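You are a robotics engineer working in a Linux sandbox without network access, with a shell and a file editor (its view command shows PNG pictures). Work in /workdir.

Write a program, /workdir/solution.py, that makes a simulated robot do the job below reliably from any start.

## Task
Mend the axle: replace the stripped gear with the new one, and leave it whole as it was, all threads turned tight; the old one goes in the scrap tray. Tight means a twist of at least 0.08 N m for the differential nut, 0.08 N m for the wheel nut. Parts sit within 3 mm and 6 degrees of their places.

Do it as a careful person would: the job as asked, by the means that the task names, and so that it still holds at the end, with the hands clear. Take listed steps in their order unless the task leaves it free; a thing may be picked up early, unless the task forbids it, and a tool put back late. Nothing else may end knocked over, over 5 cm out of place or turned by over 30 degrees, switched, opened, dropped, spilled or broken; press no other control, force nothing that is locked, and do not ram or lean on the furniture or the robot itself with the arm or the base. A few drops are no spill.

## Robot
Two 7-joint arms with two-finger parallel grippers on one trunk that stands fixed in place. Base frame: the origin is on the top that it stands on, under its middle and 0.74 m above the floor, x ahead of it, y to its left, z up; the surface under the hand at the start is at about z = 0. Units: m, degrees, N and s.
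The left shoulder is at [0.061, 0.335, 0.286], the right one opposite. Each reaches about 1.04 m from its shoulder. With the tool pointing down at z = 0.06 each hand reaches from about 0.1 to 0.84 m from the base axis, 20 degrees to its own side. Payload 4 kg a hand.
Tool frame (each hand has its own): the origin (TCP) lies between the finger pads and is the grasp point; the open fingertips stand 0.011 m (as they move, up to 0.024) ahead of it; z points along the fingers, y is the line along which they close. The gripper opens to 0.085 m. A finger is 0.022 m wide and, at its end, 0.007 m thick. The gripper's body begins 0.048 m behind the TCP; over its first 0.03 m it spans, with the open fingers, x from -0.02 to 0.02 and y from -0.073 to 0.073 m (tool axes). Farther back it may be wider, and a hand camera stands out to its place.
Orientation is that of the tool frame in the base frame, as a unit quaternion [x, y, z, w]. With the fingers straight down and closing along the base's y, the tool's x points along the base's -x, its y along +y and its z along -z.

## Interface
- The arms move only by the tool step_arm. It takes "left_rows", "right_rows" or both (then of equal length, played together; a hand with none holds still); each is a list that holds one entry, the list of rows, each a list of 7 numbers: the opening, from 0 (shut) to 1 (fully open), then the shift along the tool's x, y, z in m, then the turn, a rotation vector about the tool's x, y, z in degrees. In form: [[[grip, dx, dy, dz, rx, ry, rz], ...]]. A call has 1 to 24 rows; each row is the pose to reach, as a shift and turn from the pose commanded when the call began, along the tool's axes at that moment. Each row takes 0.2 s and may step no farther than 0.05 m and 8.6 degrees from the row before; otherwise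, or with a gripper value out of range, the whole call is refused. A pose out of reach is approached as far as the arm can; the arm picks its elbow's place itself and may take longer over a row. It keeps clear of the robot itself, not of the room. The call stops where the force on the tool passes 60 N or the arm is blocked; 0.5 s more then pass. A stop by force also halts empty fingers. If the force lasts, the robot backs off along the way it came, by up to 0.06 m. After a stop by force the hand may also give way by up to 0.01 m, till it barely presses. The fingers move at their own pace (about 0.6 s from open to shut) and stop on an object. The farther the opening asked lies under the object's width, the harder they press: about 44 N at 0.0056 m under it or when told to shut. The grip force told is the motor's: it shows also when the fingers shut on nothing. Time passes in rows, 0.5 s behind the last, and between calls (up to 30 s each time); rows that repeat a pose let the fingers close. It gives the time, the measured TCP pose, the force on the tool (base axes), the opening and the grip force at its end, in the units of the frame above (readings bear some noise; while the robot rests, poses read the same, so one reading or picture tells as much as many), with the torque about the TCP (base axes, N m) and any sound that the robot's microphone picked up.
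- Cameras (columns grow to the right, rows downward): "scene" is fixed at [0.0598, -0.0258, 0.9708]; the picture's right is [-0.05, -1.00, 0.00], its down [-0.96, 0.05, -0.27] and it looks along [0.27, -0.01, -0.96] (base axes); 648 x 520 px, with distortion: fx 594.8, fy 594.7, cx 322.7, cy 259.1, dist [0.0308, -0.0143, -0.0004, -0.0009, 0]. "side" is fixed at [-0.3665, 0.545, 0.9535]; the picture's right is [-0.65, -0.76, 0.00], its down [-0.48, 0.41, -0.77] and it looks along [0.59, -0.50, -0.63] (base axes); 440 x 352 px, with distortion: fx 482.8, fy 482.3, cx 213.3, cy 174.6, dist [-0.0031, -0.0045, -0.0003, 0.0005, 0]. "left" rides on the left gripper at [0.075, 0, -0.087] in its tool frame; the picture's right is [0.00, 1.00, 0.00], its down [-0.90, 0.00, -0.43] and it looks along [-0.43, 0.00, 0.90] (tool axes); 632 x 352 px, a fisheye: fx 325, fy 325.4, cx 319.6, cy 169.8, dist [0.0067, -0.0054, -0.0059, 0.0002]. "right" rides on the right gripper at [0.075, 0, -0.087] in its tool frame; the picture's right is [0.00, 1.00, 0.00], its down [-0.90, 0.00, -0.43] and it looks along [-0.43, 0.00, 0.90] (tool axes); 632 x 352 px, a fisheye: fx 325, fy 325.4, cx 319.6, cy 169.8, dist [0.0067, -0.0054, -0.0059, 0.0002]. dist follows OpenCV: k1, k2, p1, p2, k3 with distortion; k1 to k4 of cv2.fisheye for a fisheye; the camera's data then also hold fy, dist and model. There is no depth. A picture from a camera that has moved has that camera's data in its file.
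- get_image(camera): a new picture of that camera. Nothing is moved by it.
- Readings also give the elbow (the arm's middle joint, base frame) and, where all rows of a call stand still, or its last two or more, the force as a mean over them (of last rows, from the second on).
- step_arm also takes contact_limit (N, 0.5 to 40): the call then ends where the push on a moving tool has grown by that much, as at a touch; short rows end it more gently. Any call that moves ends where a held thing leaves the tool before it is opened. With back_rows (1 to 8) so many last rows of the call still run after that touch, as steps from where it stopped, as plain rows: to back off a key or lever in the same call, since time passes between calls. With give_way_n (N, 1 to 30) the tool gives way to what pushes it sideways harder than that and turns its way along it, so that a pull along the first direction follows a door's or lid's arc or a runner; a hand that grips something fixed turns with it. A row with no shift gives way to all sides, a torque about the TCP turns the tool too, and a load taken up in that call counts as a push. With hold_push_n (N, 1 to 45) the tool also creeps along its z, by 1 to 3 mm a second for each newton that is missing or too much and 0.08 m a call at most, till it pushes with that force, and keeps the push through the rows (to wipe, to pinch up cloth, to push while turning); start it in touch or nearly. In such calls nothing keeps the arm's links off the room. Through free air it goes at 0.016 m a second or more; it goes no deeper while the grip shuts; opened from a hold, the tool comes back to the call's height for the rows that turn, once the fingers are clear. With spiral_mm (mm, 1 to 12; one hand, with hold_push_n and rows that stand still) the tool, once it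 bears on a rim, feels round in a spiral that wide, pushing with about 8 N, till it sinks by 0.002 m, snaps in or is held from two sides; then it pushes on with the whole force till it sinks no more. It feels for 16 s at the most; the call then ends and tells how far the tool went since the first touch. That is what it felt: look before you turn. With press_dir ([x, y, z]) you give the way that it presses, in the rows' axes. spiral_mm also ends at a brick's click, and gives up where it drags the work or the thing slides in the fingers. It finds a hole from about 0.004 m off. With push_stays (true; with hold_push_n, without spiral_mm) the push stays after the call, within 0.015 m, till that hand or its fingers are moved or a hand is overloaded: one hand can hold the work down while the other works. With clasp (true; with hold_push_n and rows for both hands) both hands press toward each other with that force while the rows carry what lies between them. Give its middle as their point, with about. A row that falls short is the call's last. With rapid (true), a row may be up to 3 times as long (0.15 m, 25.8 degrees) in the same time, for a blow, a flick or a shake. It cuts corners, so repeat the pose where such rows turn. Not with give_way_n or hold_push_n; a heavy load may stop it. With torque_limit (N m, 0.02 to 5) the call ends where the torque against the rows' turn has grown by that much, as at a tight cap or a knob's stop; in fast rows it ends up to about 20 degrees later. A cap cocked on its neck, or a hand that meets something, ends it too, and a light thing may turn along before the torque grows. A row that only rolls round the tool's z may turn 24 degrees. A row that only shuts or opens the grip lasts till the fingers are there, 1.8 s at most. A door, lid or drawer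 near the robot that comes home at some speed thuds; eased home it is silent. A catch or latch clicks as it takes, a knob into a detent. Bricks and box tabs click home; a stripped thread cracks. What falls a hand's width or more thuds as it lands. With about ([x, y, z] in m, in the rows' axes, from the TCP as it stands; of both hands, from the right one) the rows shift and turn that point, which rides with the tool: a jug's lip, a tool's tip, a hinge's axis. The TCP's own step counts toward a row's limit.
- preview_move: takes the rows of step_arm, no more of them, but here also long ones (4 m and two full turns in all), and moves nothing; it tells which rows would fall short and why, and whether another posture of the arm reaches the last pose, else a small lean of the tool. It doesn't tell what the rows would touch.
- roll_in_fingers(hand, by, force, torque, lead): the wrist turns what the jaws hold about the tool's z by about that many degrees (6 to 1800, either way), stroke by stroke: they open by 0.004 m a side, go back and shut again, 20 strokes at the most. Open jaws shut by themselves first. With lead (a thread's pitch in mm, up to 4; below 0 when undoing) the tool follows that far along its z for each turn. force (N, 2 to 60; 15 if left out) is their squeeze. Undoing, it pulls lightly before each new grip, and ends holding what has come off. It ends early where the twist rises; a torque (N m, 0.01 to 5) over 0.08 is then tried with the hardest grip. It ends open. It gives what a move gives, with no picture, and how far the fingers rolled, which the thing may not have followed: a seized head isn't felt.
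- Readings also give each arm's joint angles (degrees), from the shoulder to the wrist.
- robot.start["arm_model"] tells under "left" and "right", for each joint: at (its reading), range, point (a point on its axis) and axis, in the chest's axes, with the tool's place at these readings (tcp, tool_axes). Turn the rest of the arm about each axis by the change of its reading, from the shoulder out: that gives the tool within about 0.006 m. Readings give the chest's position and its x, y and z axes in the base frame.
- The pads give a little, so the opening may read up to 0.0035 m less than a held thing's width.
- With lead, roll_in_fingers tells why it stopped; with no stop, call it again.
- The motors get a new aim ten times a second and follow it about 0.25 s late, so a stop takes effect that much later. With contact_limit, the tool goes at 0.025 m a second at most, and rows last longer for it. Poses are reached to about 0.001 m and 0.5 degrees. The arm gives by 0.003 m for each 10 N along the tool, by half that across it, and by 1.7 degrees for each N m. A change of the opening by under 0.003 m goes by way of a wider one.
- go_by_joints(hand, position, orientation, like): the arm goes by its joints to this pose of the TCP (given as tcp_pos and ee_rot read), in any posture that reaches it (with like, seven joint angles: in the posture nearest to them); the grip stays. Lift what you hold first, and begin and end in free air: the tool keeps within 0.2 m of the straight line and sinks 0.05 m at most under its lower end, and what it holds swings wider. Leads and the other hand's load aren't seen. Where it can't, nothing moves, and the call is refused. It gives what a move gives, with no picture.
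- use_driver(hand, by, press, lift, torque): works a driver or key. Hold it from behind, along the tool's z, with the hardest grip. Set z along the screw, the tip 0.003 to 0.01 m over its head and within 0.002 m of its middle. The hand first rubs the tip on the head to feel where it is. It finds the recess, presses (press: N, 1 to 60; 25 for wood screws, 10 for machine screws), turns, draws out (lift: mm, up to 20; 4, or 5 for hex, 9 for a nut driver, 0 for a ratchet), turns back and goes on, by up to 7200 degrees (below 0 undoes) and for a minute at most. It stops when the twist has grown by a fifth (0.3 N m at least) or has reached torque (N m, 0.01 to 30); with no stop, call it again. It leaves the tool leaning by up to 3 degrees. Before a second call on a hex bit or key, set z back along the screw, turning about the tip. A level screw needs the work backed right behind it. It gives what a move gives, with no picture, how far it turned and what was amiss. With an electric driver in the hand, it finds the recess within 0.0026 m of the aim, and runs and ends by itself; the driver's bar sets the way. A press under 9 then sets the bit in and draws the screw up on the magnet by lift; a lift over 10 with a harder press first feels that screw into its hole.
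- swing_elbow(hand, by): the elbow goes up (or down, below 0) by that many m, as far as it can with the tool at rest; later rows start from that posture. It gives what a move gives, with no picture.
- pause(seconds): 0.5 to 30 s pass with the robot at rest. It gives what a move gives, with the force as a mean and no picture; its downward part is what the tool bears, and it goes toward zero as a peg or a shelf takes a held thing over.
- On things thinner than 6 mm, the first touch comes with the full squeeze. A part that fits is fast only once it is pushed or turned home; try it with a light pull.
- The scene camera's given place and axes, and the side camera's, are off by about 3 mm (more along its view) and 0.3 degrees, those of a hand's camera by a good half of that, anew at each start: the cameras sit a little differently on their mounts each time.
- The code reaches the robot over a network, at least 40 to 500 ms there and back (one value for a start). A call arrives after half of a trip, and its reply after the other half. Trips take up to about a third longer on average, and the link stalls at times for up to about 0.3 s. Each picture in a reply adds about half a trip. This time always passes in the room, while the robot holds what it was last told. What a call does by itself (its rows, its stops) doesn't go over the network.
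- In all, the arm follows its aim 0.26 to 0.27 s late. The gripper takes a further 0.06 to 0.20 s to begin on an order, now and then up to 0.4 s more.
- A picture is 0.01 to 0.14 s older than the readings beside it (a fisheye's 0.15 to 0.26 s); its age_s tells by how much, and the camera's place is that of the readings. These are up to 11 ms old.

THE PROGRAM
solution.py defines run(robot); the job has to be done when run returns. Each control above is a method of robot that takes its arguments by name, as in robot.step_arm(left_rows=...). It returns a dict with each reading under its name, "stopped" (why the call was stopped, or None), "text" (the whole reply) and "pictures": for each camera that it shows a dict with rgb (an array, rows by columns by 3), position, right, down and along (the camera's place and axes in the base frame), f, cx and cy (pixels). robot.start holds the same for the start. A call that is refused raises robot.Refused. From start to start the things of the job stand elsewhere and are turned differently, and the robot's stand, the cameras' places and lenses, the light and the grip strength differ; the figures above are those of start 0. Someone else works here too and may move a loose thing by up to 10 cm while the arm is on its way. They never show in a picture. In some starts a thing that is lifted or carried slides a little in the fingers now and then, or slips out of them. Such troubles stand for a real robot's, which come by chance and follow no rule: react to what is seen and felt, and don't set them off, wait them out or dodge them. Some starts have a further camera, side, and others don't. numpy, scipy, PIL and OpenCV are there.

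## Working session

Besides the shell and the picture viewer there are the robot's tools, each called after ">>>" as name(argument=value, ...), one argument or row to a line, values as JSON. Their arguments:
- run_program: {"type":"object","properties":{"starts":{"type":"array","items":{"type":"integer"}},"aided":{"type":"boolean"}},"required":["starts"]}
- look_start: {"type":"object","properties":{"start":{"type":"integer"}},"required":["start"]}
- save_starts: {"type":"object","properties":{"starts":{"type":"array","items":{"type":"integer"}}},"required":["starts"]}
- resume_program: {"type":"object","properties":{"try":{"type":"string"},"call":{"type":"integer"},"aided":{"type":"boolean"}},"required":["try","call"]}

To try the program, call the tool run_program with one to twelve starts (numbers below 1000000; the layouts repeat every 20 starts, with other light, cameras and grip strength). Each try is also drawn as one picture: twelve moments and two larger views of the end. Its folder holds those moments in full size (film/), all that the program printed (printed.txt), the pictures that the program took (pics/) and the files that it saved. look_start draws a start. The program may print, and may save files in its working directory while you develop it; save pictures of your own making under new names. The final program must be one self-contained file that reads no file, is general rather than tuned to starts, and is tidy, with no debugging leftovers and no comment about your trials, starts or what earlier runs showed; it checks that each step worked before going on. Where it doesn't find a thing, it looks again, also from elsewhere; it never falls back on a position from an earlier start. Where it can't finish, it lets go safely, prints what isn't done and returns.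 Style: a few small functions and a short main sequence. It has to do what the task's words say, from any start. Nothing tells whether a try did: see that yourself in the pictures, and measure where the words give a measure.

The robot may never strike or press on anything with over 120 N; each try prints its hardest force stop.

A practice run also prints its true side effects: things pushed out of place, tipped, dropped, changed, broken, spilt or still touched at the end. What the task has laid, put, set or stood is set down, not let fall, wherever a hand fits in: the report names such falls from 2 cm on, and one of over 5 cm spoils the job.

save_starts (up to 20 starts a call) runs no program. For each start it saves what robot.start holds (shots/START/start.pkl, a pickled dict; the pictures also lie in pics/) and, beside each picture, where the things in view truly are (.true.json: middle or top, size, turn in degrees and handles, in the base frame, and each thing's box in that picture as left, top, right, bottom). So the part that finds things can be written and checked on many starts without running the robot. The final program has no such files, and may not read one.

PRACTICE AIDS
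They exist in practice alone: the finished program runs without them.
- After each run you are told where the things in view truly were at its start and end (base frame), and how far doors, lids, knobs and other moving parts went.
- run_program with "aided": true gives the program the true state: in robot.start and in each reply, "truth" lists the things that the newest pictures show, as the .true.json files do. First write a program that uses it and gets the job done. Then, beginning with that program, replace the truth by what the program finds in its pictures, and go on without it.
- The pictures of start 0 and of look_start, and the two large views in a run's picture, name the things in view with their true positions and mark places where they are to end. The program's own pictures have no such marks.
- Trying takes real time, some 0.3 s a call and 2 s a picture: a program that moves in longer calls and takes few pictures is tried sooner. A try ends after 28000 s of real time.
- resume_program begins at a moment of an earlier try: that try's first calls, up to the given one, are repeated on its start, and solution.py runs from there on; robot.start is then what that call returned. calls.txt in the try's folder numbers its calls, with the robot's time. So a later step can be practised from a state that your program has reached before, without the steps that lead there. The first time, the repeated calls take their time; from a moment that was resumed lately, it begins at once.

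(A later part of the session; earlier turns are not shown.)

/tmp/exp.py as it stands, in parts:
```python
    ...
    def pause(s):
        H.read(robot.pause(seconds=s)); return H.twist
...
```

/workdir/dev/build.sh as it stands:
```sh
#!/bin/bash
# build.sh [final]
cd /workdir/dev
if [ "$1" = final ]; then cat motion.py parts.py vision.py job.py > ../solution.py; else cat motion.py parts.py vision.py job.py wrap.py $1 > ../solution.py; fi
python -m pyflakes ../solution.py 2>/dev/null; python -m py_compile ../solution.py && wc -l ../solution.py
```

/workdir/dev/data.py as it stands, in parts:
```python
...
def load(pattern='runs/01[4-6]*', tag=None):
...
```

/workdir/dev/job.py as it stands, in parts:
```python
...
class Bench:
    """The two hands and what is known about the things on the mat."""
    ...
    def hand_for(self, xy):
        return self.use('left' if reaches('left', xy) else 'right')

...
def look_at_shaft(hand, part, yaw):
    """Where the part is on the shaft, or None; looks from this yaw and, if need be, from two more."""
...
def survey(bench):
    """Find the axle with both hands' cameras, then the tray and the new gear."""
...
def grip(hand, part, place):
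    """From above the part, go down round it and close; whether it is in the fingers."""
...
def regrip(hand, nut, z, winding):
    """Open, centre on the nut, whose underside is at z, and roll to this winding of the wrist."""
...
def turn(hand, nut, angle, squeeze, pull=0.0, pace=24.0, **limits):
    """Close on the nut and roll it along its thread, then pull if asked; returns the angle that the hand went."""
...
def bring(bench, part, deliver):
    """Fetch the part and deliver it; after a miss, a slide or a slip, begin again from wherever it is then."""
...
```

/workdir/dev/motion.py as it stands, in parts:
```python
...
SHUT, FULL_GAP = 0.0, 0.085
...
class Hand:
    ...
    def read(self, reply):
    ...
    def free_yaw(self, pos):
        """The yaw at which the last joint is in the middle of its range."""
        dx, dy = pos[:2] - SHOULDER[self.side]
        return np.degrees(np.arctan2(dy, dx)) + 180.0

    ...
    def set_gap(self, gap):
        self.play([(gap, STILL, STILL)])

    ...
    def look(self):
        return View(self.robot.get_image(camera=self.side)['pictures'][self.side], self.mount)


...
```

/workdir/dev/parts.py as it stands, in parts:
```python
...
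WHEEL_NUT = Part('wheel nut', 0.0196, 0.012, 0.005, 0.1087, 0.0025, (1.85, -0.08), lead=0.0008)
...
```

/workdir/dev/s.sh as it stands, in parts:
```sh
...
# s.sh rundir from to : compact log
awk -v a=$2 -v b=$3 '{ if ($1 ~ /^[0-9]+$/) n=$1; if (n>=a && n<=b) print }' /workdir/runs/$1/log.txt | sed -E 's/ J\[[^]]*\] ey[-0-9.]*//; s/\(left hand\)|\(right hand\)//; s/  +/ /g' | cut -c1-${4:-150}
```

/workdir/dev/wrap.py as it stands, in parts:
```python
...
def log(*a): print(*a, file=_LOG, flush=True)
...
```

```bash
cd /workdir; for d in runs/026_*; do echo "$d $(grep 'tighten/turn' $d/log.txt | grep -oE 'g[0-9.]+/[0-9]+.*' | tr '\n' '|' | cut -c1-200)"; done; grep -n 'let_go' runs/026_start10/log.txt | tail -5 | cut -c1-120;  grep -n 'let_go' runs/026_start19/log.txt | tail -5 | cut -c1-120; grep -n 'let_go' runs/026_start23/log.txt | tail -5 | cut -c1-120
```

```text
runs/026_start1 g19.6/33 J[97, 30, 48, 115, -31, 47, -29] ey0.11 row 5 (left hand): the torque grew by the amount asked |g19.8/33 J[90, 25, 36, 114, -20, 46, -41] ey0.14 row 4 (left hand): the torque grew by the amou
runs/026_start10 g19.5/27 J[96, 38, 59, 111, -40, 54, -15] ey0.07 row 8 (left hand): the torque grew by the amount asked |g19.7/26 J[92, 33, 52, 109, -32, 53, -18] ey0.10 row 8 (left hand): the torque grew by the amou
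runs/026_start15 g19.7/27 J[111, 26, 59, 127, -33, 43, -25] ey0.15 row 4 (left hand): the torque grew by the amount asked |g19.7/27 J[115, 25, 64, 126, -32, 46, -23] ey0.16 row 5 (left hand): the torque grew by the am
runs/026_start16 g19.3/27 J[95, 25, 48, 123, -28, 43, -20] ey0.14 row 8 (left hand): the torque grew by the amount asked |g19.6/26 J[101, 26, 57, 122, -30, 47, -17] ey0.14 row 8 (left hand): the torque grew by the amo
runs/026_start19 g19.8/24 J[123, 25, 63, 130, -34, 43, -20] ey0.17 row 5 (left hand): the torque grew by the amount asked |g19.7/24 J[118, 19, 54, 128, -24, 42, -22] ey0.20 row 8 (left hand): the torque grew by the am
runs/026_start2 g19.4/45 J[86, 31, 43, 111, -29, 48, -33] ey0.11 row 4 (left hand): the torque grew by the amount asked |g19.7/45 J[90, 31, 49, 110, -30, 51, -31] ey0.10 row 5 (left hand): the torque grew by the amou
runs/026_start23 g19.5/26 J[106, 18, 38, 129, -19, 37, -37] ey0.19 row 5 (left hand): the torque grew by the amount asked ['head pan, tilt: [7.1, 70.5]']|g20.0/26 J[102, 15, 32, 127, -12, 39, -46] ey0.21 row 5 (left h
runs/026_start24 g19.4/44 J[93, 32, 58, 119, -37, 49, -22] ey0.10 row 4 (left hand): the torque grew by the amount asked |g19.7/44 J[93, 29, 57, 117, -32, 50, -26] ey0.12 row 5 (left hand): the torque grew by the amou
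runs/026_start4 g19.6/33 J[97, 36, 66, 118, -42, 53, -13] ey0.08 row 6 (left hand): the torque grew by the amount asked |g19.6/33 J[92, 29, 56, 117, -32, 50, -25] ey0.12 row 6 (left hand): the torque grew by the amou
runs/026_start6 g19.6/27 J[94, 24, 46, 123, -27, 41, -28] ey0.15 row 6 (left hand): the torque grew by the amount asked |g19.6/26 J[99, 24, 53, 122, -28, 46, -25] ey0.15 row 6 (left hand): the torque grew by the amou
runs/026_start7 g19.4/24 J[95, 25, 48, 123, -28, 42, -25] ey0.15 row 6 (left hand): the torque grew by the amount asked |g19.7/25 J[99, 24, 53, 122, -27, 46, -22] ey0.15 row 8 (left hand): the torque grew by the amou
runs/026_start8 g19.5/38 J[85, 31, 41, 111, -27, 47, -35] ey0.11 row 4 (left hand): the torque grew by the amount asked |g19.7/38 J[94, 34, 55, 110, -34, 54, -26] ey0.09 row 5 (left hand): the torque grew by the amou
386:285 t617 put_on/let_go/set_gap L [283.8  -9.7 101.1] yaw-180 tl[-0.5  0.2] F[0.1, -0.4, 0.4] Mz-0.01 g36.0/0 J[66, 2
417:309 t652 put_on/let_go/set_gap L [283.1 -10.5 106.9] yaw180 tl[0.1 0. ] F[-0.5, -0.1, -0.2] Mz0.03 g33.5/0 J[67, 28,
478:363 t798 put_on/let_go/set_gap L [282.6  -9.3 120. ] yaw130 tl[0.  0.4] F[-0.7, 1.8, 0.9] Mz0.01 g37.8/0 J[88, 32, 4
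508:386 t834 put_on/let_go/set_gap L [283.4 -10.1  98.2] yaw180 tl[-0.2 -0.1] F[-0.1, 0.0, 0.5] Mz-0.01 g71.9/0 J[94, 40
568:439 t980 put_on/let_go/set_gap L [282.4  -9.1 135.3] yaw127 tl[-0.2  0.4] F[-0.4, 0.1, -0.1] Mz0.0 g36.9/0 J[84, 29,
379:280 t585 put_on/let_go/set_gap L [133.4  39.7 102. ] yaw180 tl[ 0.1 -0. ] F[-0.5, 0.8, 0.1] Mz-0.01 g35.9/0 J[64, 20
405:299 t611 put_on/let_go/set_gap L [134.   39.3 107.5] yaw180 tl[0. 0.] F[0.0, 0.0, -0.3] Mz0.02 g33.9/0 J[64, 19, -13
465:352 t746 put_on/let_go/set_gap L [132.7  39.9 120.1] yaw116 tl[0.2 0.4] F[-1.1, 0.5, 0.7] Mz-0.02 g37.4/0 J[114, 21,
494:374 t784 put_on/let_go/set_gap L [133.   40.6  98.6] yaw-180 tl[ 0.3 -0.5] F[0.3, -0.7, -0.5] Mz0.02 g71.9/0 J[124, 
552:424 t915 put_on/let_go/set_gap L [132.9  39.9 135.1] yaw107 tl[0.2 0. ] F[-0.6, 0.1, -0.4] Mz0.01 g37.5/0 J[108, 16,
365:280 t551 put_on/let_go/set_gap L [133.1  40.3 100.5] yaw-180 tl[ 0.  -0.1] F[0.0, -0.3, 0.7] Mz0.02 g36.1/0 J[66, 20
393:301 t577 put_on/let_go/set_gap L [133.9  40.4 107.2] yaw-180 tl[ 0.1 -0.1] F[0.9, -0.5, 0.0] Mz0.0 g33.6/0 J[65, 19,
451:352 t705 put_on/let_go/set_gap L [133.4  39.2 120.2] yaw115 tl[0.1 0.1] F[-0.8, 1.0, 0.0] Mz-0.03 g37.6/0 J[95, 17, 
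480:374 t734 put_on/let_go/set_gap L [133.1  40.7  97.6] yaw180 tl[-0.  -0.1] F[0.2, -0.8, -0.4] Mz0.01 g71.8/0 J[118, 2
544:431 t867 put_on/let_go/set_gap L [133.   40.6 135.6] yaw117 tl[0.3 0.7] F[0.8, 0.3, 0.0] Mz-0.01 g37.7/0 J[92, 15, 1
```

```bash
cd /workdir/dev; cat > x_twist.py <<'EOF'

def _run(robot):
    bench = Bench(robot); _B[0] = bench
    h = bench.hand = bench.hands['left']; h.axle = np.array([0.133, 0.040]); nut = WHEEL_NUT
    h.look()
    for limit in (0.04, 0.06, 0.08, 0.10, 0.13, 0.16):
        log('==== back', limit)
        regrip(h, nut, nut.seat, 0)
        a = turn(h, nut, -20, SHUT, pace=1.5, torque_limit=limit)
        log('   went', a)
        h.read(robot.pause(seconds=1.5))
        h.set_gap(nut.open)
        h.look()
    for limit in (0.08, 0.10, 0.13, 0.16, 0.2, 0.25):
        log('==== on', limit)
        regrip(h, nut, nut.seat, 70)
        a = turn(h, nut, 60, SHUT, pace=3, torque_limit=limit)
        log('   went', a)
        h.read(robot.pause(seconds=1.5))
        h.set_gap(nut.open)
        h.look()
EOF
./build.sh x_twist.py
```

```text
903 ../solution.py
```

>>> resume_program(
  try="026_start19",
  call=424,
  aided=true,
)

```text
start 19: the program crashed; ended at 922 s after 3 calls; force stops 1, the hardest at 60 N; side effects: none; picture: runs/027_start19/film.png
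truly, at the start (base frame, m): new gear middle [0.148, 0.205, 0.019], turned -90.0 degrees; foam wheel middle [0.133, 0.04, 0.086], turned -90.0 degrees; wheel nut middle [0.133, 0.04, 0.115], turned -90.0 degrees; stripped gear middle [0.133, 0.04, 0.056], turned -90.0 degrees; scrap tray top [0.206, -0.125, 0.006], turned 54.0 degrees; leaflet middle [0.442, 0.018, 0.133], turned -90.0 degrees; scrap tray middle [0.206, -0.125, 0.013], turned -126.0 degrees; drive cup middle [0.233, 0.47, 0.015], turned -90.0 degrees; small bearing carrier middle [0.16, 0.43, 0.008], turned -90.0 degrees; belt pulley middle [0.233, 0.535, 0.009], turned -90.0 degrees; small bearing carrier middle [0.16, 0.485, 0.008], turned -90.0 degrees
truly, at the end (base frame, m): new gear middle [0.133, 0.04, 0.064], turned -92.0 degrees; differential hub middle [0.133, 0.04, 0.076], turned 71.0 degrees; thrust bearing middle [0.263, -0.199, 0.005], turned -89.0 degrees; differential spring middle [0.263, 0.029, 0.008], turned -91.0 degrees; foam wheel middle [0.222, 0.104, 0.024], turned -89.0 degrees; differential nut middle [0.234, -0.016, 0.007], turned 142.0 degrees; wheel nut middle [0.223, 0.039, 0.008], turned -165.0 degrees; stripped gear middle [0.133, 0.04, 0.056], turned -92.0 degrees; scrap tray top [0.206, -0.125, 0.006], turned 54.0 degrees; scrap tray middle [0.206, -0.125, 0.013], turned -126.0 degrees; leaflet middle [0.442, 0.018, 0.133], turned -90.0 degrees; small bearing carrier middle [0.16, 0.43, 0.008], turned -90.0 degrees; upper gear case middle [0.078, 0.459, 0.013], turned -90.0 degrees
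Traceback (most recent call last):
  File "solution.py", line 881, in run
    _run(_Spy(robot))
    ~~~~^^^^^^^^^^^^^
  File "solution.py", line 891, in _run
    a = turn(h, nut, -20, SHUT, pace=1.5, torque_limit=limit)
  File "solution.py", line 580, in turn
    raise Dropped()
<run_path>.Dropped
```

```bash
cd /workdir; cat runs/027_start19/log.txt | cut -c1-250; python - <<'EOF'
import glob, pickle
for d in sorted(glob.glob('runs/026_*')):
    last = {}
    for f in sorted(glob.glob(d + '/p*.pkl')):
        for t in pickle.load(open(f, 'rb'))['truth'] or []:
            if 'centre' in t: last[t['name']] = t
    ax = last['foam wheel']['centre']
    print(d, ' '.join(f"{n.split()[-1] if n != 'new gear' else 'new'}:{round((last[n]['centre'][0]-ax[0])*1e3)},{round((last[n]['centre'][1]-ax[1])*1e3)},{round(last[n]['foot_top_z'][0]*1e3)}" for n in ('new gear','differential hub','thrust bearing','differential spring','differential nut','foam wheel','wheel nut')), 'old-tray', [round((a-b)*1e3) for a,b in zip(last['stripped gear']['centre'], last['scrap tray']['centre'])])
EOF
```

```text
  1 t917 look PIC left 
        T new gear [0.133, 0.04, 0.064] yaw -92.0 tilt 0 [0.06, 0.068]
        T differential hub [0.133, 0.04, 0.076] yaw 71.0 tilt 0 [0.068, 0.084]
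        T differential spring [0.263, 0.029, 0.008] yaw -91.0 tilt 0 [0.002, 0.013]
        T foam wheel [0.222, 0.104, 0.024] yaw -89.0 tilt 0 [0.002, 0.046]
        T differential nut [0.234, -0.016, 0.007] yaw 142.0 tilt 0 [0.002, 0.011]
        T wheel nut [0.223, 0.039, 0.008] yaw -165.0 tilt 0 [0.002, 0.014]
        T stripped gear [0.133, 0.04, 0.056] yaw -92.0 tilt 0 [0.052, 0.06]
        T scrap tray [0.206, -0.125, 0.013] yaw -126.0 tilt 0 [0.002, 0.024]
==== back 0.04
  2 t920 regrip L [134.7  35.2 136. ] yaw103 tl[0.3 0.7] F[0.0, -0.4, 0.4] Mz0.03 g37.5/0 J[133, 37, 84, 127, -44, 57, 55] ey0.13  ['stops so far: 1, the hardest at 60 N']
  3 t922 turn L [134.1  35.4 136.1] yaw103 tl[0.1 0.5] F[-1.5, -0.5, 0.8] Mz0.1 g4.8/24 J[133, 37, 84, 128, -44, 57, 54] ey0.14 row 4 (left hand): the torque grew by the amount asked ['stops so far: 1, the hardest at 60 N']
runs/026_start1 new:0,-1,52 hub:0,-1,60 bearing:0,-1,76 spring:0,0,82 nut:0,-1,94 wheel:0,0,64 nut:0,-1,109 old-tray [0, 1, -3]
runs/026_start10 new:0,0,52 hub:0,0,60 bearing:0,0,76 spring:1,0,82 nut:0,0,94 wheel:0,0,64 nut:0,0,109 old-tray [-1, -1, -3]
runs/026_start15 new:0,0,52 hub:0,0,60 bearing:0,0,76 spring:1,0,82 nut:0,0,94 wheel:0,0,64 nut:0,0,109 old-tray [0, -1, -3]
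runs/026_start16 new:0,0,52 hub:0,0,60 bearing:0,0,76 spring:1,0,82 nut:0,0,94 wheel:0,0,64 nut:0,0,109 old-tray [-1, 0, -3]
runs/026_start19 new:0,0,52 hub:0,0,60 bearing:0,0,76 spring:0,0,82 nut:0,0,94 wheel:0,0,64 nut:0,0,109 old-tray [0, -1, -3]
runs/026_start2 new:0,0,52 hub:0,0,60 bearing:0,0,76 spring:0,1,82 nut:0,0,94 wheel:0,0,64 nut:0,0,109 old-tray [1, 1, -3]
runs/026_start23 new:0,0,52 hub:0,0,60 bearing:0,0,76 spring:1,0,82 nut:0,0,94 wheel:0,0,64 nut:0,0,109 old-tray [0, 1, -3]
runs/026_start24 new:0,0,52 hub:0,0,60 bearing:0,0,76 spring:1,0,82 nut:0,0,94 wheel:0,0,64 nut:0,0,109 old-tray [-1, 0, -3]
runs/026_start4 new:0,0,52 hub:0,0,60 bearing:0,0,76 spring:0,0,82 nut:0,0,94 wheel:0,0,64 nut:0,0,109 old-tray [0, -1, -3]
runs/026_start6 new:0,-1,52 hub:0,-1,60 bearing:0,-1,76 spring:1,0,82 nut:0,-1,94 wheel:0,0,64 nut:0,-1,109 old-tray [-2, -1, -3]
runs/026_start7 new:0,0,52 hub:0,0,60 bearing:0,0,76 spring:0,0,82 nut:0,0,94 wheel:0,0,64 nut:0,0,109 old-tray [-2, -1, -3]
runs/026_start8 new:0,0,52 hub:0,0,60 bearing:0,0,76 spring:0,1,82 nut:0,0,94 wheel:0,0,64 nut:0,0,109 old-tray [0, -1, -3]
```

View /workdir/runs/027_start19/film.png

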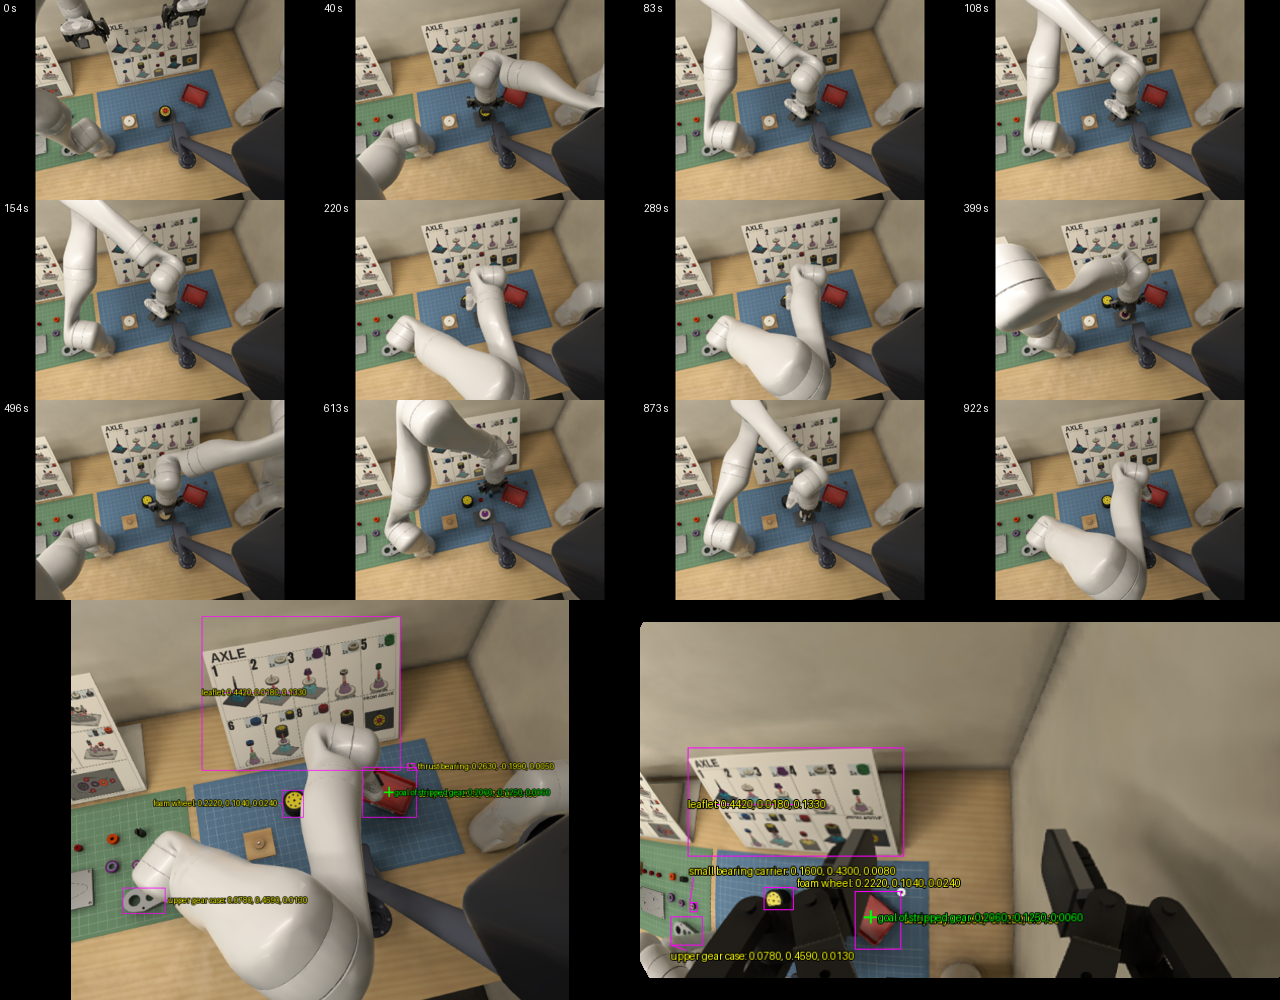

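```bash
cd /workdir; for d in runs/02[2346]_* runs/01[5-9]_*; do echo -n "$(basename $d):$(grep -h 'unscrew/turn' $d/log.txt | head -1 | grep -oE 'g[0-9.]+/[0-9]+' | cut -d/ -f2) "; done; echo; cd dev; cat > x_twist.py <<'EOF'

def _back(h, nut, limits):
    for limit in limits:
        log('==== back', limit)
        regrip(h, nut, nut.seat, 0)
        h.set_gap(SHUT)
        a = turn(h, nut, -15, SHUT, pace=1.0, torque_limit=limit)
        log('   went', a)
        h.set_gap(nut.open)
        h.look()

def _run(robot):
    bench = Bench(robot)
    survey(bench)
    nut = WHEEL_NUT
    h = bench.hand_for(bench.axle)
    place = look_at_shaft(h, nut, h.free_yaw(bench.axle))
    grip(h, nut, place)
    _back(h, nut, (0.05, 0.08, 0.11, 0.14))
    bring(bench, nut, park)
    bring(bench, nut, put_on)
    h = bench.hand
    grip(h, nut, place)
    _back(h, nut, (0.05, 0.08, 0.11, 0.14))
    for limit in (0.10, 0.13, 0.16, 0.2, 0.25):
        log('==== on', limit)
        regrip(h, nut, nut.seat, 70)
        h.set_gap(SHUT)
        a = turn(h, nut, 60, SHUT, pace=3, torque_limit=limit)
        log('   went', a)
        h.set_gap(nut.open)
        h.look()
EOF
./build.sh x_twist.py
```

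```text
022_start11:37 022_start13:44 022_start14:41 022_start23: 022_start3: 022_start5: 023_start0:44 023_start12:37 023_start18:30 023_start19:24 023_start21:45 023_start23:20 023_start24:44 023_start26:40 023_start3:40 023_start36:38 023_start5:25 023_start9:36 024_start24: 026_start1:33 026_start10:27 026_start15:27 026_start16:27 026_start19:24 026_start2:45 026_start23:21 026_start24:44 026_start4:33 026_start6:27 026_start7:25 026_start8:30 015_start1:33 015_start2:44 015_start4:32 015_start9:36 016_start10:27 016_start11:36 016_start12:26 016_start13:44 016_start14:42 016_start15:27 016_start16:20 016_start17:29 016_start5:26 016_start6:20 016_start7:19 016_start8:30 017_start17: 017_start7: 018_start11: 018_start14: 018_start3: 018_start5: 019_start3: 019_start9: 
914 ../solution.py
```

>>> run_program(
  starts=[7,23,16,2],
  aided=true,
)

```text
start 7: the program ran to its end; ended at 379 s after 181 calls; force stops 0; side effects: none; picture: runs/028_start7/film.png
truly, at the start (base frame, m): new gear middle [0.248, 0.205, 0.019], turned -90.0 degrees; foam wheel middle [0.233, 0.04, 0.086], turned -90.0 degrees; wheel nut middle [0.233, 0.04, 0.115], turned -90.0 degrees; stripped gear middle [0.233, 0.04, 0.056], turned -90.0 degrees; scrap tray top [0.227, -0.165, 0.006], turned 108.0 degrees; leaflet middle [0.538, 0.072, 0.133], turned -90.0 degrees; scrap tray middle [0.227, -0.165, 0.013], turned -72.0 degrees
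truly, at the end (base frame, m): new gear middle [0.248, 0.205, 0.019], turned -90.0 degrees; foam wheel middle [0.233, 0.04, 0.086], turned -90.0 degrees; wheel nut middle [0.233, 0.04, 0.115], turned -60.0 degrees; stripped gear middle [0.233, 0.04, 0.056], turned -90.0 degrees; scrap tray top [0.227, -0.165, 0.006], turned 108.0 degrees; scrap tray middle [0.227, -0.165, 0.013], turned -72.0 degrees; leaflet middle [0.538, 0.072, 0.133], turned -90.0 degrees; small bearing carrier middle [0.26, 0.43, 0.008], turned -90.0 degrees; upper gear case middle [0.178, 0.459, 0.013], turned -90.0 degrees

start 23: the program ran to its end; ended at 403 s after 195 calls; force stops 0; side effects: none; picture: runs/028_start23/film.png
truly, at the start (base frame, m): new gear middle [0.148, 0.205, 0.019], turned -90.0 degrees; foam wheel middle [0.133, 0.04, 0.086], turned -90.0 degrees; wheel nut middle [0.133, 0.04, 0.115], turned -90.0 degrees; stripped gear middle [0.133, 0.04, 0.056], turned -90.0 degrees; scrap tray top [0.167, -0.138, 0.006], turned 59.0 degrees; leaflet middle [0.433, 0.013, 0.133], turned -90.0 degrees; leaflet middle [0.438, 0.66, 0.133], turned -90.0 degrees; drive cup middle [0.233, 0.47, 0.015], turned -90.0 degrees; belt pulley middle [0.233, 0.535, 0.009], turned -90.0 degrees; scrap tray middle [0.167, -0.138, 0.013], turned -121.0 degrees; small bearing carrier middle [0.16, 0.43, 0.008], turned -90.0 degrees; small bearing carrier middle [0.16, 0.485, 0.008], turned -90.0 degrees
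truly, at the end (base frame, m): new gear middle [0.148, 0.205, 0.019], turned -90.0 degrees; foam wheel middle [0.133, 0.04, 0.086], turned -90.0 degrees; wheel nut middle [0.133, 0.04, 0.115], turned -62.0 degrees; stripped gear middle [0.133, 0.04, 0.056], turned -90.0 degrees; scrap tray top [0.167, -0.138, 0.006], turned 59.0 degrees; scrap tray middle [0.167, -0.138, 0.013], turned -121.0 degrees; leaflet middle [0.433, 0.013, 0.133], turned -90.0 degrees; small bearing carrier middle [0.16, 0.43, 0.008], turned -90.0 degrees; upper gear case middle [0.078, 0.459, 0.013], turned -90.0 degrees

start 16: the program ran to its end; ended at 481 s after 199 calls; force stops 0; side effects: none; picture: runs/028_start16/film.png
truly, at the start (base frame, m): new gear middle [0.248, 0.205, 0.019], turned -90.0 degrees; foam wheel middle [0.233, 0.04, 0.086], turned -90.0 degrees; wheel nut middle [0.233, 0.04, 0.115], turned -90.0 degrees; stripped gear middle [0.233, 0.04, 0.056], turned -90.0 degrees; scrap tray top [0.273, -0.1, 0.006], turned 56.0 degrees; leaflet middle [0.541, 0.062, 0.133], turned -88.0 degrees; scrap tray middle [0.273, -0.1, 0.013], turned -124.0 degrees; drive cup middle [0.333, 0.47, 0.015], turned -90.0 degrees; small bearing carrier middle [0.26, 0.43, 0.008], turned -90.0 degrees; small bearing carrier middle [0.26, 0.485, 0.008], turned -90.0 degrees
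truly, at the end (base frame, m): new gear middle [0.248, 0.205, 0.019], turned -90.0 degrees; foam wheel middle [0.233, 0.04, 0.086], turned -90.0 degrees; wheel nut middle [0.233, 0.04, 0.115], turned -55.0 degrees; stripped gear middle [0.233, 0.04, 0.056], turned -90.0 degrees; scrap tray top [0.273, -0.1, 0.006], turned 56.0 degrees; scrap tray middle [0.273, -0.1, 0.013], turned -124.0 degrees; leaflet middle [0.541, 0.062, 0.133], turned -88.0 degrees; small bearing carrier middle [0.26, 0.43, 0.008], turned -90.0 degrees; upper gear case middle [0.178, 0.459, 0.013], turned -90.0 degrees

start 2: the program ran to its end; ended at 379 s after 187 calls; force stops 0; side effects: none; picture: runs/028_start2/film.png
truly, at the start (base frame, m): new gear middle [0.298, 0.155, 0.019], turned -90.0 degrees; foam wheel middle [0.283, -0.01, 0.086], turned -90.0 degrees; wheel nut middle [0.283, -0.01, 0.115], turned -90.0 degrees; stripped gear middle [0.283, -0.01, 0.056], turned -90.0 degrees; scrap tray top [0.321, -0.194, 0.006], turned 61.0 degrees; scrap tray middle [0.321, -0.194, 0.013], turned -119.0 degrees; leaflet middle [0.596, -0.005, 0.133], turned -89.0 degrees
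truly, at the end (base frame, m): new gear middle [0.298, 0.155, 0.019], turned -90.0 degrees; foam wheel middle [0.283, -0.01, 0.086], turned -90.0 degrees; wheel nut middle [0.283, -0.01, 0.115], turned -28.0 degrees; stripped gear middle [0.283, -0.01, 0.056], turned -90.0 degrees; scrap tray top [0.321, -0.194, 0.006], turned 61.0 degrees; scrap tray middle [0.321, -0.194, 0.013], turned -119.0 degrees; leaflet middle [0.596, -0.005, 0.133], turned -89.0 degrees; small bearing carrier middle [0.31, 0.38, 0.008], turned -90.0 degrees; upper gear case middle [0.228, 0.409, 0.013], turned -90.0 degrees
```

```bash
cd /workdir; for s in 7 23 16 2; do echo "=== $s"; grep -E '==== (back|on)|went|T wheel nut|_back/turn|^ *[0-9]+ t[0-9]+ turn|tighten|==== p' runs/028_start$s/log.txt | sed -E 's/ J\[[^]]*\] ey[-0-9.]*//; s/\(left hand\)|\(right hand\)//; s/  +/ /g; s/ tl\[[^]]*\]//; s/ L \[[^]]*\]//; s/F\[[^]]*\]//; s/the torque grew by the amount asked/TQ/' | tr '\n' ' ' | sed 's/====/\n/g' | sed -E 's/[0-9]+ t[0-9]+ (put_on\/screw_down\/tighten[a-z/]*|_back\/turn|turn) //g' | cut -c1-520; echo; done
```

```text
=== 7
 T wheel nut [0.233, 0.04, 0.115] yaw -90.0 tilt 0 [0.109, 0.121] 
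 back 0.05  yaw121  Mz0.05 g19.6/25 row 3 : TQ   went -0.23762398755577596 
 back 0.08  yaw120  Mz0.0 g19.6/25 row 3 : TQ   went -0.16835256038388025 
 back 0.11  yaw121  Mz0.16 g19.6/24 row 4 : TQ   went -0.5623585630778223 
 back 0.14  yaw135  Mz-0.1 g19.5/25   went -14.918579916425712  T wheel nut [0.233, 0.04, 0.115] yaw -78.0 tilt 0 [0.109, 0.121] 
 park wheel nut  T wheel nut [0.323, 0.04, 0.147] yaw -156.0 tilt 0 [0.141, 0.153]  T wheel nut [0.323, 0.039, 0.008] yaw -156.0 tilt 0 [0.002, 0.014] 
 put_on wheel nut  T wheel nut [0.232, 0.04, 0.148] yaw -59.0 tilt 0 [0.142, 0.154] yaw-170  Mz0.0 g37.2/0  yaw-180  Mz-0.09 g19.5/24 row 5 : TQ  yaw176  Mz0.1 g19.5/25  yaw173  Mz0.06 g19.5/25  yaw169  Mz0.2 g19.5/25  yaw168  Mz0.16 g19.5/25  yaw164  Mz0.15 g19.5/25   T wheel nut [0.233, 0.04, 0.115] yaw -60.0 tilt 0 [0.109, 0.121] 
 back 0.05 yaw120  Mz0.12 g19.5/25 row 3 : TQ   went -0.2013998213633046 
 back 0.08 yaw121  Mz0.09 g19.6/25 row 3 : TQ   went -0.4555608860514724 
 back 0.11 yaw121  Mz0.1 g19.6/24 row 3 : TQ   went -0.4114675720849732 
 back 0.14 yaw135  Mz-0.05 g19.6/25   went -15.000042162456806 
 on 0.1 yaw-171  Mz-0.11 g19.6/25 row 3 : TQ   went 0.804574945425685 
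 on 0.13 yaw-171  Mz-0.13 g19.4/25 row 3 : TQ   went 1.3408331115042955 
 on 0.16 yaw177  Mz-0.09 g19.2/25 row 7 : TQ   went 13.741024670213108 
 on 0.2 yaw172  Mz-0.01 g19.5/25 row 8 : TQ   went 17.772713681663916 
 on 0.25 yaw131  Mz0.12 g19.4/25   went 59.91290187433935 

=== 23
 T wheel nut [0.133, 0.04, 0.115] yaw -90.0 tilt 0 [0.109, 0.121] 
 back 0.05  yaw105  Mz0.06 g19.6/26 row 3 : TQ ['head pan, tilt: [7.1, 70.5]']  went -0.6751205724428395 
 back 0.08  yaw104  Mz0.08 g19.4/26 row 3 : TQ ['head pan, tilt: [7.1, 70.5]']  went -0.40962359605082455 
 back 0.11  yaw104  Mz0.13 g19.6/26 row 3 : TQ ['head pan, tilt: [7.1, 70.5]']  went -0.47689138089272554  T wheel nut [0.133, 0.04, 0.115] yaw -89.0 tilt 0 [0.109, 0.121] 
 back 0.14  yaw105  Mz0.02 g19.4/26 row 4 : TQ ['head pan, tilt: [7.1, 70.5]']  went -1.0250033324945136  T wheel nut [0.133, 0.04, 0.115] yaw -88.0 tilt 0 [0.109, 0.121] 
 park wheel nut  T wheel nut [0.225, 0.041, 0.147] yaw -139.0 tilt 0 [0.141, 0.153]  T wheel nut [0.223, 0.04, 0.008] yaw -139.0 tilt 0 [0.002, 0.014] 
 put_on wheel nut  T wheel nut [0.134, 0.04, 0.147] yaw -60.0 tilt 0 [0.141, 0.153] yaw174  Mz0.01 g38.2/0 ['head pan, tilt: [7.1, 70.5]'] yaw159  Mz-0.09 g19.9/26 row 7 : TQ ['head pan, tilt: [7.1, 70.5]'] yaw156  Mz0.07 g19.9/26 ['head pan, tilt: [7.1, 70.5]'] yaw152  Mz0.1 g19.9/26 ['head pan, tilt: [7.1, 70.5]'] yaw148  Mz0.15 g19.9/26 ['head pan, tilt: [7.1, 70.5]'] yaw144  Mz0.05 g19.9/26 ['head pan, tilt: [7.1, 70.5]'] yaw140  Mz0.11 g19.9/26 ['head pan, tilt: [7.1, 70.5]'] yaw136  Mz0.09 g19.9/26 ['head pan
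 back 0.05 yaw104  Mz0.06 g19.4/25 row 3 : TQ ['head pan, tilt: [7.1, 70.5]']  went -0.2641876009574675 
 back 0.08 yaw104  Mz0.1 g19.6/26 row 3 : TQ ['head pan, tilt: [7.1, 70.5]']  went -0.5559206079164598  T wheel nut [0.133, 0.04, 0.115] yaw -61.0 tilt 0 [0.109, 0.121] 
 back 0.11 yaw104  Mz0.07 g19.4/26 row 4 : TQ ['head pan, tilt: [7.1, 70.5]']  went -0.6991072412472077 
 back 0.14 yaw118  Mz0.01 g19.5/26 ['head pan, tilt: [7.1, 70.5]']  went -15.000502371089322  T wheel nut [0.133, 0.04, 0.115] yaw -49.0 tilt 0 [0.109, 0.121] 
 on 0.1 yaw172  Mz-0.08 g19.8/26 row 4 : TQ ['head pan, tilt: [7.1, 70.5]']  went 2.029459916112671  T wheel nut [0.133, 0.04, 0.115] yaw -51.0 tilt 0 [0.109, 0.121] 
 on 0.13 yaw169  Mz-0.14 g19.7/26 row 4 : TQ ['head pan, tilt: [7.1, 70.5]']  went 4.941649038179094  T wheel nut [0.133, 0.04, 0.115] yaw -56.0 tilt 0 [0.109, 0.121] 
 on 0.16 yaw167  Mz-0.12 g19.6/26 row 4 : TQ ['head pan, tilt: [7.1, 70.5]']  went 7.113445398773024  T wheel nut [0.133, 0.04, 0.115] yaw -62.0 tilt 0 [0.109, 0.121] 
 on 0.2 yaw171  Mz0.0 g19.7/26 row 4 : TQ ['head pan, tilt: [7.1, 70.5]']  went 2.4423840373755326 
 on 0.25 yaw114  Mz0.04 g19.5/26 ['head pan, tilt: [7.1, 70.5]']  went 59.915432658746354 

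=== 16
 T wheel nut [0.233, 0.04, 0.115] yaw -90.0 tilt 0 [0.109, 0.121] 
 back 0.05  yaw121  Mz0.07 g19.5/27 row 3 : TQ   went -0.5352191957584296 
 back 0.08  yaw121  Mz0.13 g19.6/27 row 3 : TQ   went -0.6378043166718959 
 back 0.11  yaw121  Mz0.09 g19.4/27 row 4 : TQ   went -0.8196025806691978 
 back 0.14  yaw135  Mz-0.07 g19.4/27   went -14.999973269219305  T wheel nut [0.233, 0.04, 0.115] yaw -79.0 tilt 0 [0.109, 0.121] 
 park wheel nut  T wheel nut [0.322, 0.04, 0.148] yaw -168.0 tilt 0 [0.142, 0.154]  T wheel nut [0.323, 0.039, 0.008] yaw -168.0 tilt 0 [0.002, 0.014] 
 put_on wheel nut  T wheel nut [0.328, 0.111, 0.008] yaw -150.0 tilt 0 [0.002, 0.014]  T wheel nut [0.233, 0.041, 0.148] yaw -54.0 tilt 0 [0.142, 0.154] yaw-170  Mz0.0 g37.9/0  yaw164  Mz-0.07 g19.2/27 row 11 : TQ  yaw161  Mz0.11 g19.2/27  yaw157  Mz0.06 g19.2/27  yaw152  Mz0.0 g19.2/27  yaw149  Mz0.03 g19.2/27  yaw145  Mz0.05 g19.2/27  yaw141  Mz0.12 g19.2/27  yaw137  Mz0.11 g19.2/27  yaw133  Mz0.08 g19.4/27  yaw129  Mz0.14 g19.4/27  yaw124  Mz0.09 g19.4/27  yaw121  Mz0.06 g19.4/27  yaw117  Mz-0.04 g19.4/27   T wh
 back 0.05 yaw120  Mz-0.02 g19.8/26 row 3 : TQ   went -0.0859175183561316 
 back 0.08 yaw120  Mz0.04 g19.4/27 row 3 : TQ   went -0.1477751617860692  T wheel nut [0.233, 0.04, 0.115] yaw -54.0 tilt 0 [0.109, 0.121] 
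 back 0.11 yaw121  Mz0.02 g19.5/26 row 4 : TQ   went -0.6808297682947  T wheel nut [0.233, 0.04, 0.115] yaw -52.0 tilt 0 [0.109, 0.121] 
 back 0.14 yaw135  Mz-0.05 g19.6/27   went -15.000004109389863  T wheel nut [0.233, 0.04, 0.115] yaw -39.0 tilt 0 [0.109, 0.121] 
 on 0.1 yaw-173  Mz-0.1 g19.7/26 row 4 : TQ   went 2.6703882094701754  T wheel nut [0.233, 0.04, 0.115] yaw -44.0 tilt 0 [0.109, 0.121] 
 on 0.13 yaw-173  Mz-0.04 g19.6/27 row 3 : TQ   went 3.649027312813132  T wheel nut [0.233, 0.04, 0.115] yaw -48.0 tilt 0 [0.109, 0.121] 
 on 0.16 yaw178  Mz-0.03 g19.6/27 row 6 : TQ   went 12.09961848589704  T wheel nut [0.233, 0.04, 0.115] yaw -55.0 tilt 0 [0.109, 0.121] 
 on 0.2 yaw131  Mz0.12 g19.6/27   went 60.000533894737586 
 on 0.25 yaw131  Mz0.12 g19.5/27   went 59.92902079569964 

=== 2
 T wheel nut [0.283, -0.01, 0.115] yaw -90.0 tilt 0 [0.109, 0.121] 
 back 0.05  yaw123  Mz0.09 g19.7/44 row 3 : TQ   went -0.5961803360209323 
 back 0.08  yaw123  Mz0.11 g19.3/45 row 4 : TQ   went -0.6139828491889787  T wheel nut [0.283, -0.01, 0.115] yaw -89.0 tilt 0 [0.109, 0.121] 
 back 0.11  yaw137  Mz-0.08 g19.7/45   went -15.00013533593219  T wheel nut [0.283, -0.01, 0.115] yaw -75.0 tilt 0 [0.109, 0.121] 
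 back 0.14  yaw138  Mz-0.04 g19.4/44   went -14.93761161966471  T wheel nut [0.283, -0.01, 0.115] yaw -60.0 tilt 0 [0.109, 0.121] 
 park wheel nut  T wheel nut [0.372, -0.009, 0.147] yaw -128.0 tilt 1 [0.141, 0.154]  T wheel nut [0.372, -0.009, 0.008] yaw -128.0 tilt 0 [0.002, 0.014] 
 put_on wheel nut  T wheel nut [0.282, -0.01, 0.147] yaw -28.0 tilt 0 [0.141, 0.153] yaw-167  Mz0.01 g37.7/0  yaw-173  Mz-0.04 g19.5/45 row 4 : TQ  yaw-177  Mz0.11 g19.5/45  yaw179  Mz0.02 g19.5/45  yaw175  Mz0.03 g19.5/45  yaw171  Mz0.16 g19.5/44  yaw167  Mz0.05 g19.5/45  yaw164  Mz0.28 g19.5/45   T wheel nut [0.283, -0.01, 0.115] yaw -29.0 tilt 0 [0.109, 0.121] 
 back 0.05 yaw123  Mz0.07 g19.7/45 row 3 : TQ   went -0.4033835910598036  T wheel nut [0.283, -0.01, 0.115] yaw -28.0 tilt 0 [0.109, 0.121] 
 back 0.08 yaw123  Mz0.1 g19.7/45 row 4 : TQ   went -0.17694136310574038 
 back 0.11 yaw124  Mz0.07 g19.3/44 row 4 : TQ   went -0.9319750686904982  T wheel nut [0.283, -0.01, 0.115] yaw -27.0 tilt 0 [0.109, 0.121] 
 back 0.14 yaw124  Mz0.04 g19.7/44 row 4 : TQ   went -0.8916613951340722  T wheel nut [0.283, -0.01, 0.115] yaw -26.0 tilt 0 [0.109, 0.121] 
 on 0.1 yaw-169  Mz-0.1 g19.8/44 row 3 : TQ   went 1.8011002478935012  T wheel nut [0.283, -0.01, 0.115] yaw -25.0 tilt 0 [0.109, 0.121] 
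 on 0.13 yaw-170  Mz-0.13 g19.4/45 row 4 : TQ   went 2.843989619596499  T wheel nut [0.283, -0.01, 0.115] yaw -24.0 tilt 0 [0.109, 0.121] 
 on 0.16 yaw-176  Mz-0.08 g18.9/45 row 5 : TQ   went 8.218682022805197  T wheel nut [0.283, -0.01, 0.115] yaw -28.0 tilt 0 [0.109, 0.121] 
 on 0.2 yaw-177  Mz-0.09 g19.9/45 row 5 : TQ   went 9.795413927551223  T wheel nut [0.283, -0.01, 0.115] yaw -29.0 tilt 0 [0.109, 0.121] 
 on 0.25 yaw-180  Mz-0.08 g19.6/44 row 6 : TQ   went 12.388176003170841  T wheel nut [0.283, -0.01, 0.115] yaw -28.0 tilt 0 [0.109, 0.121] 
```

```bash
cd /workdir/dev; ./build.sh final; cp ../solution.py final_v1.py
```

```text
802 ../solution.py
```

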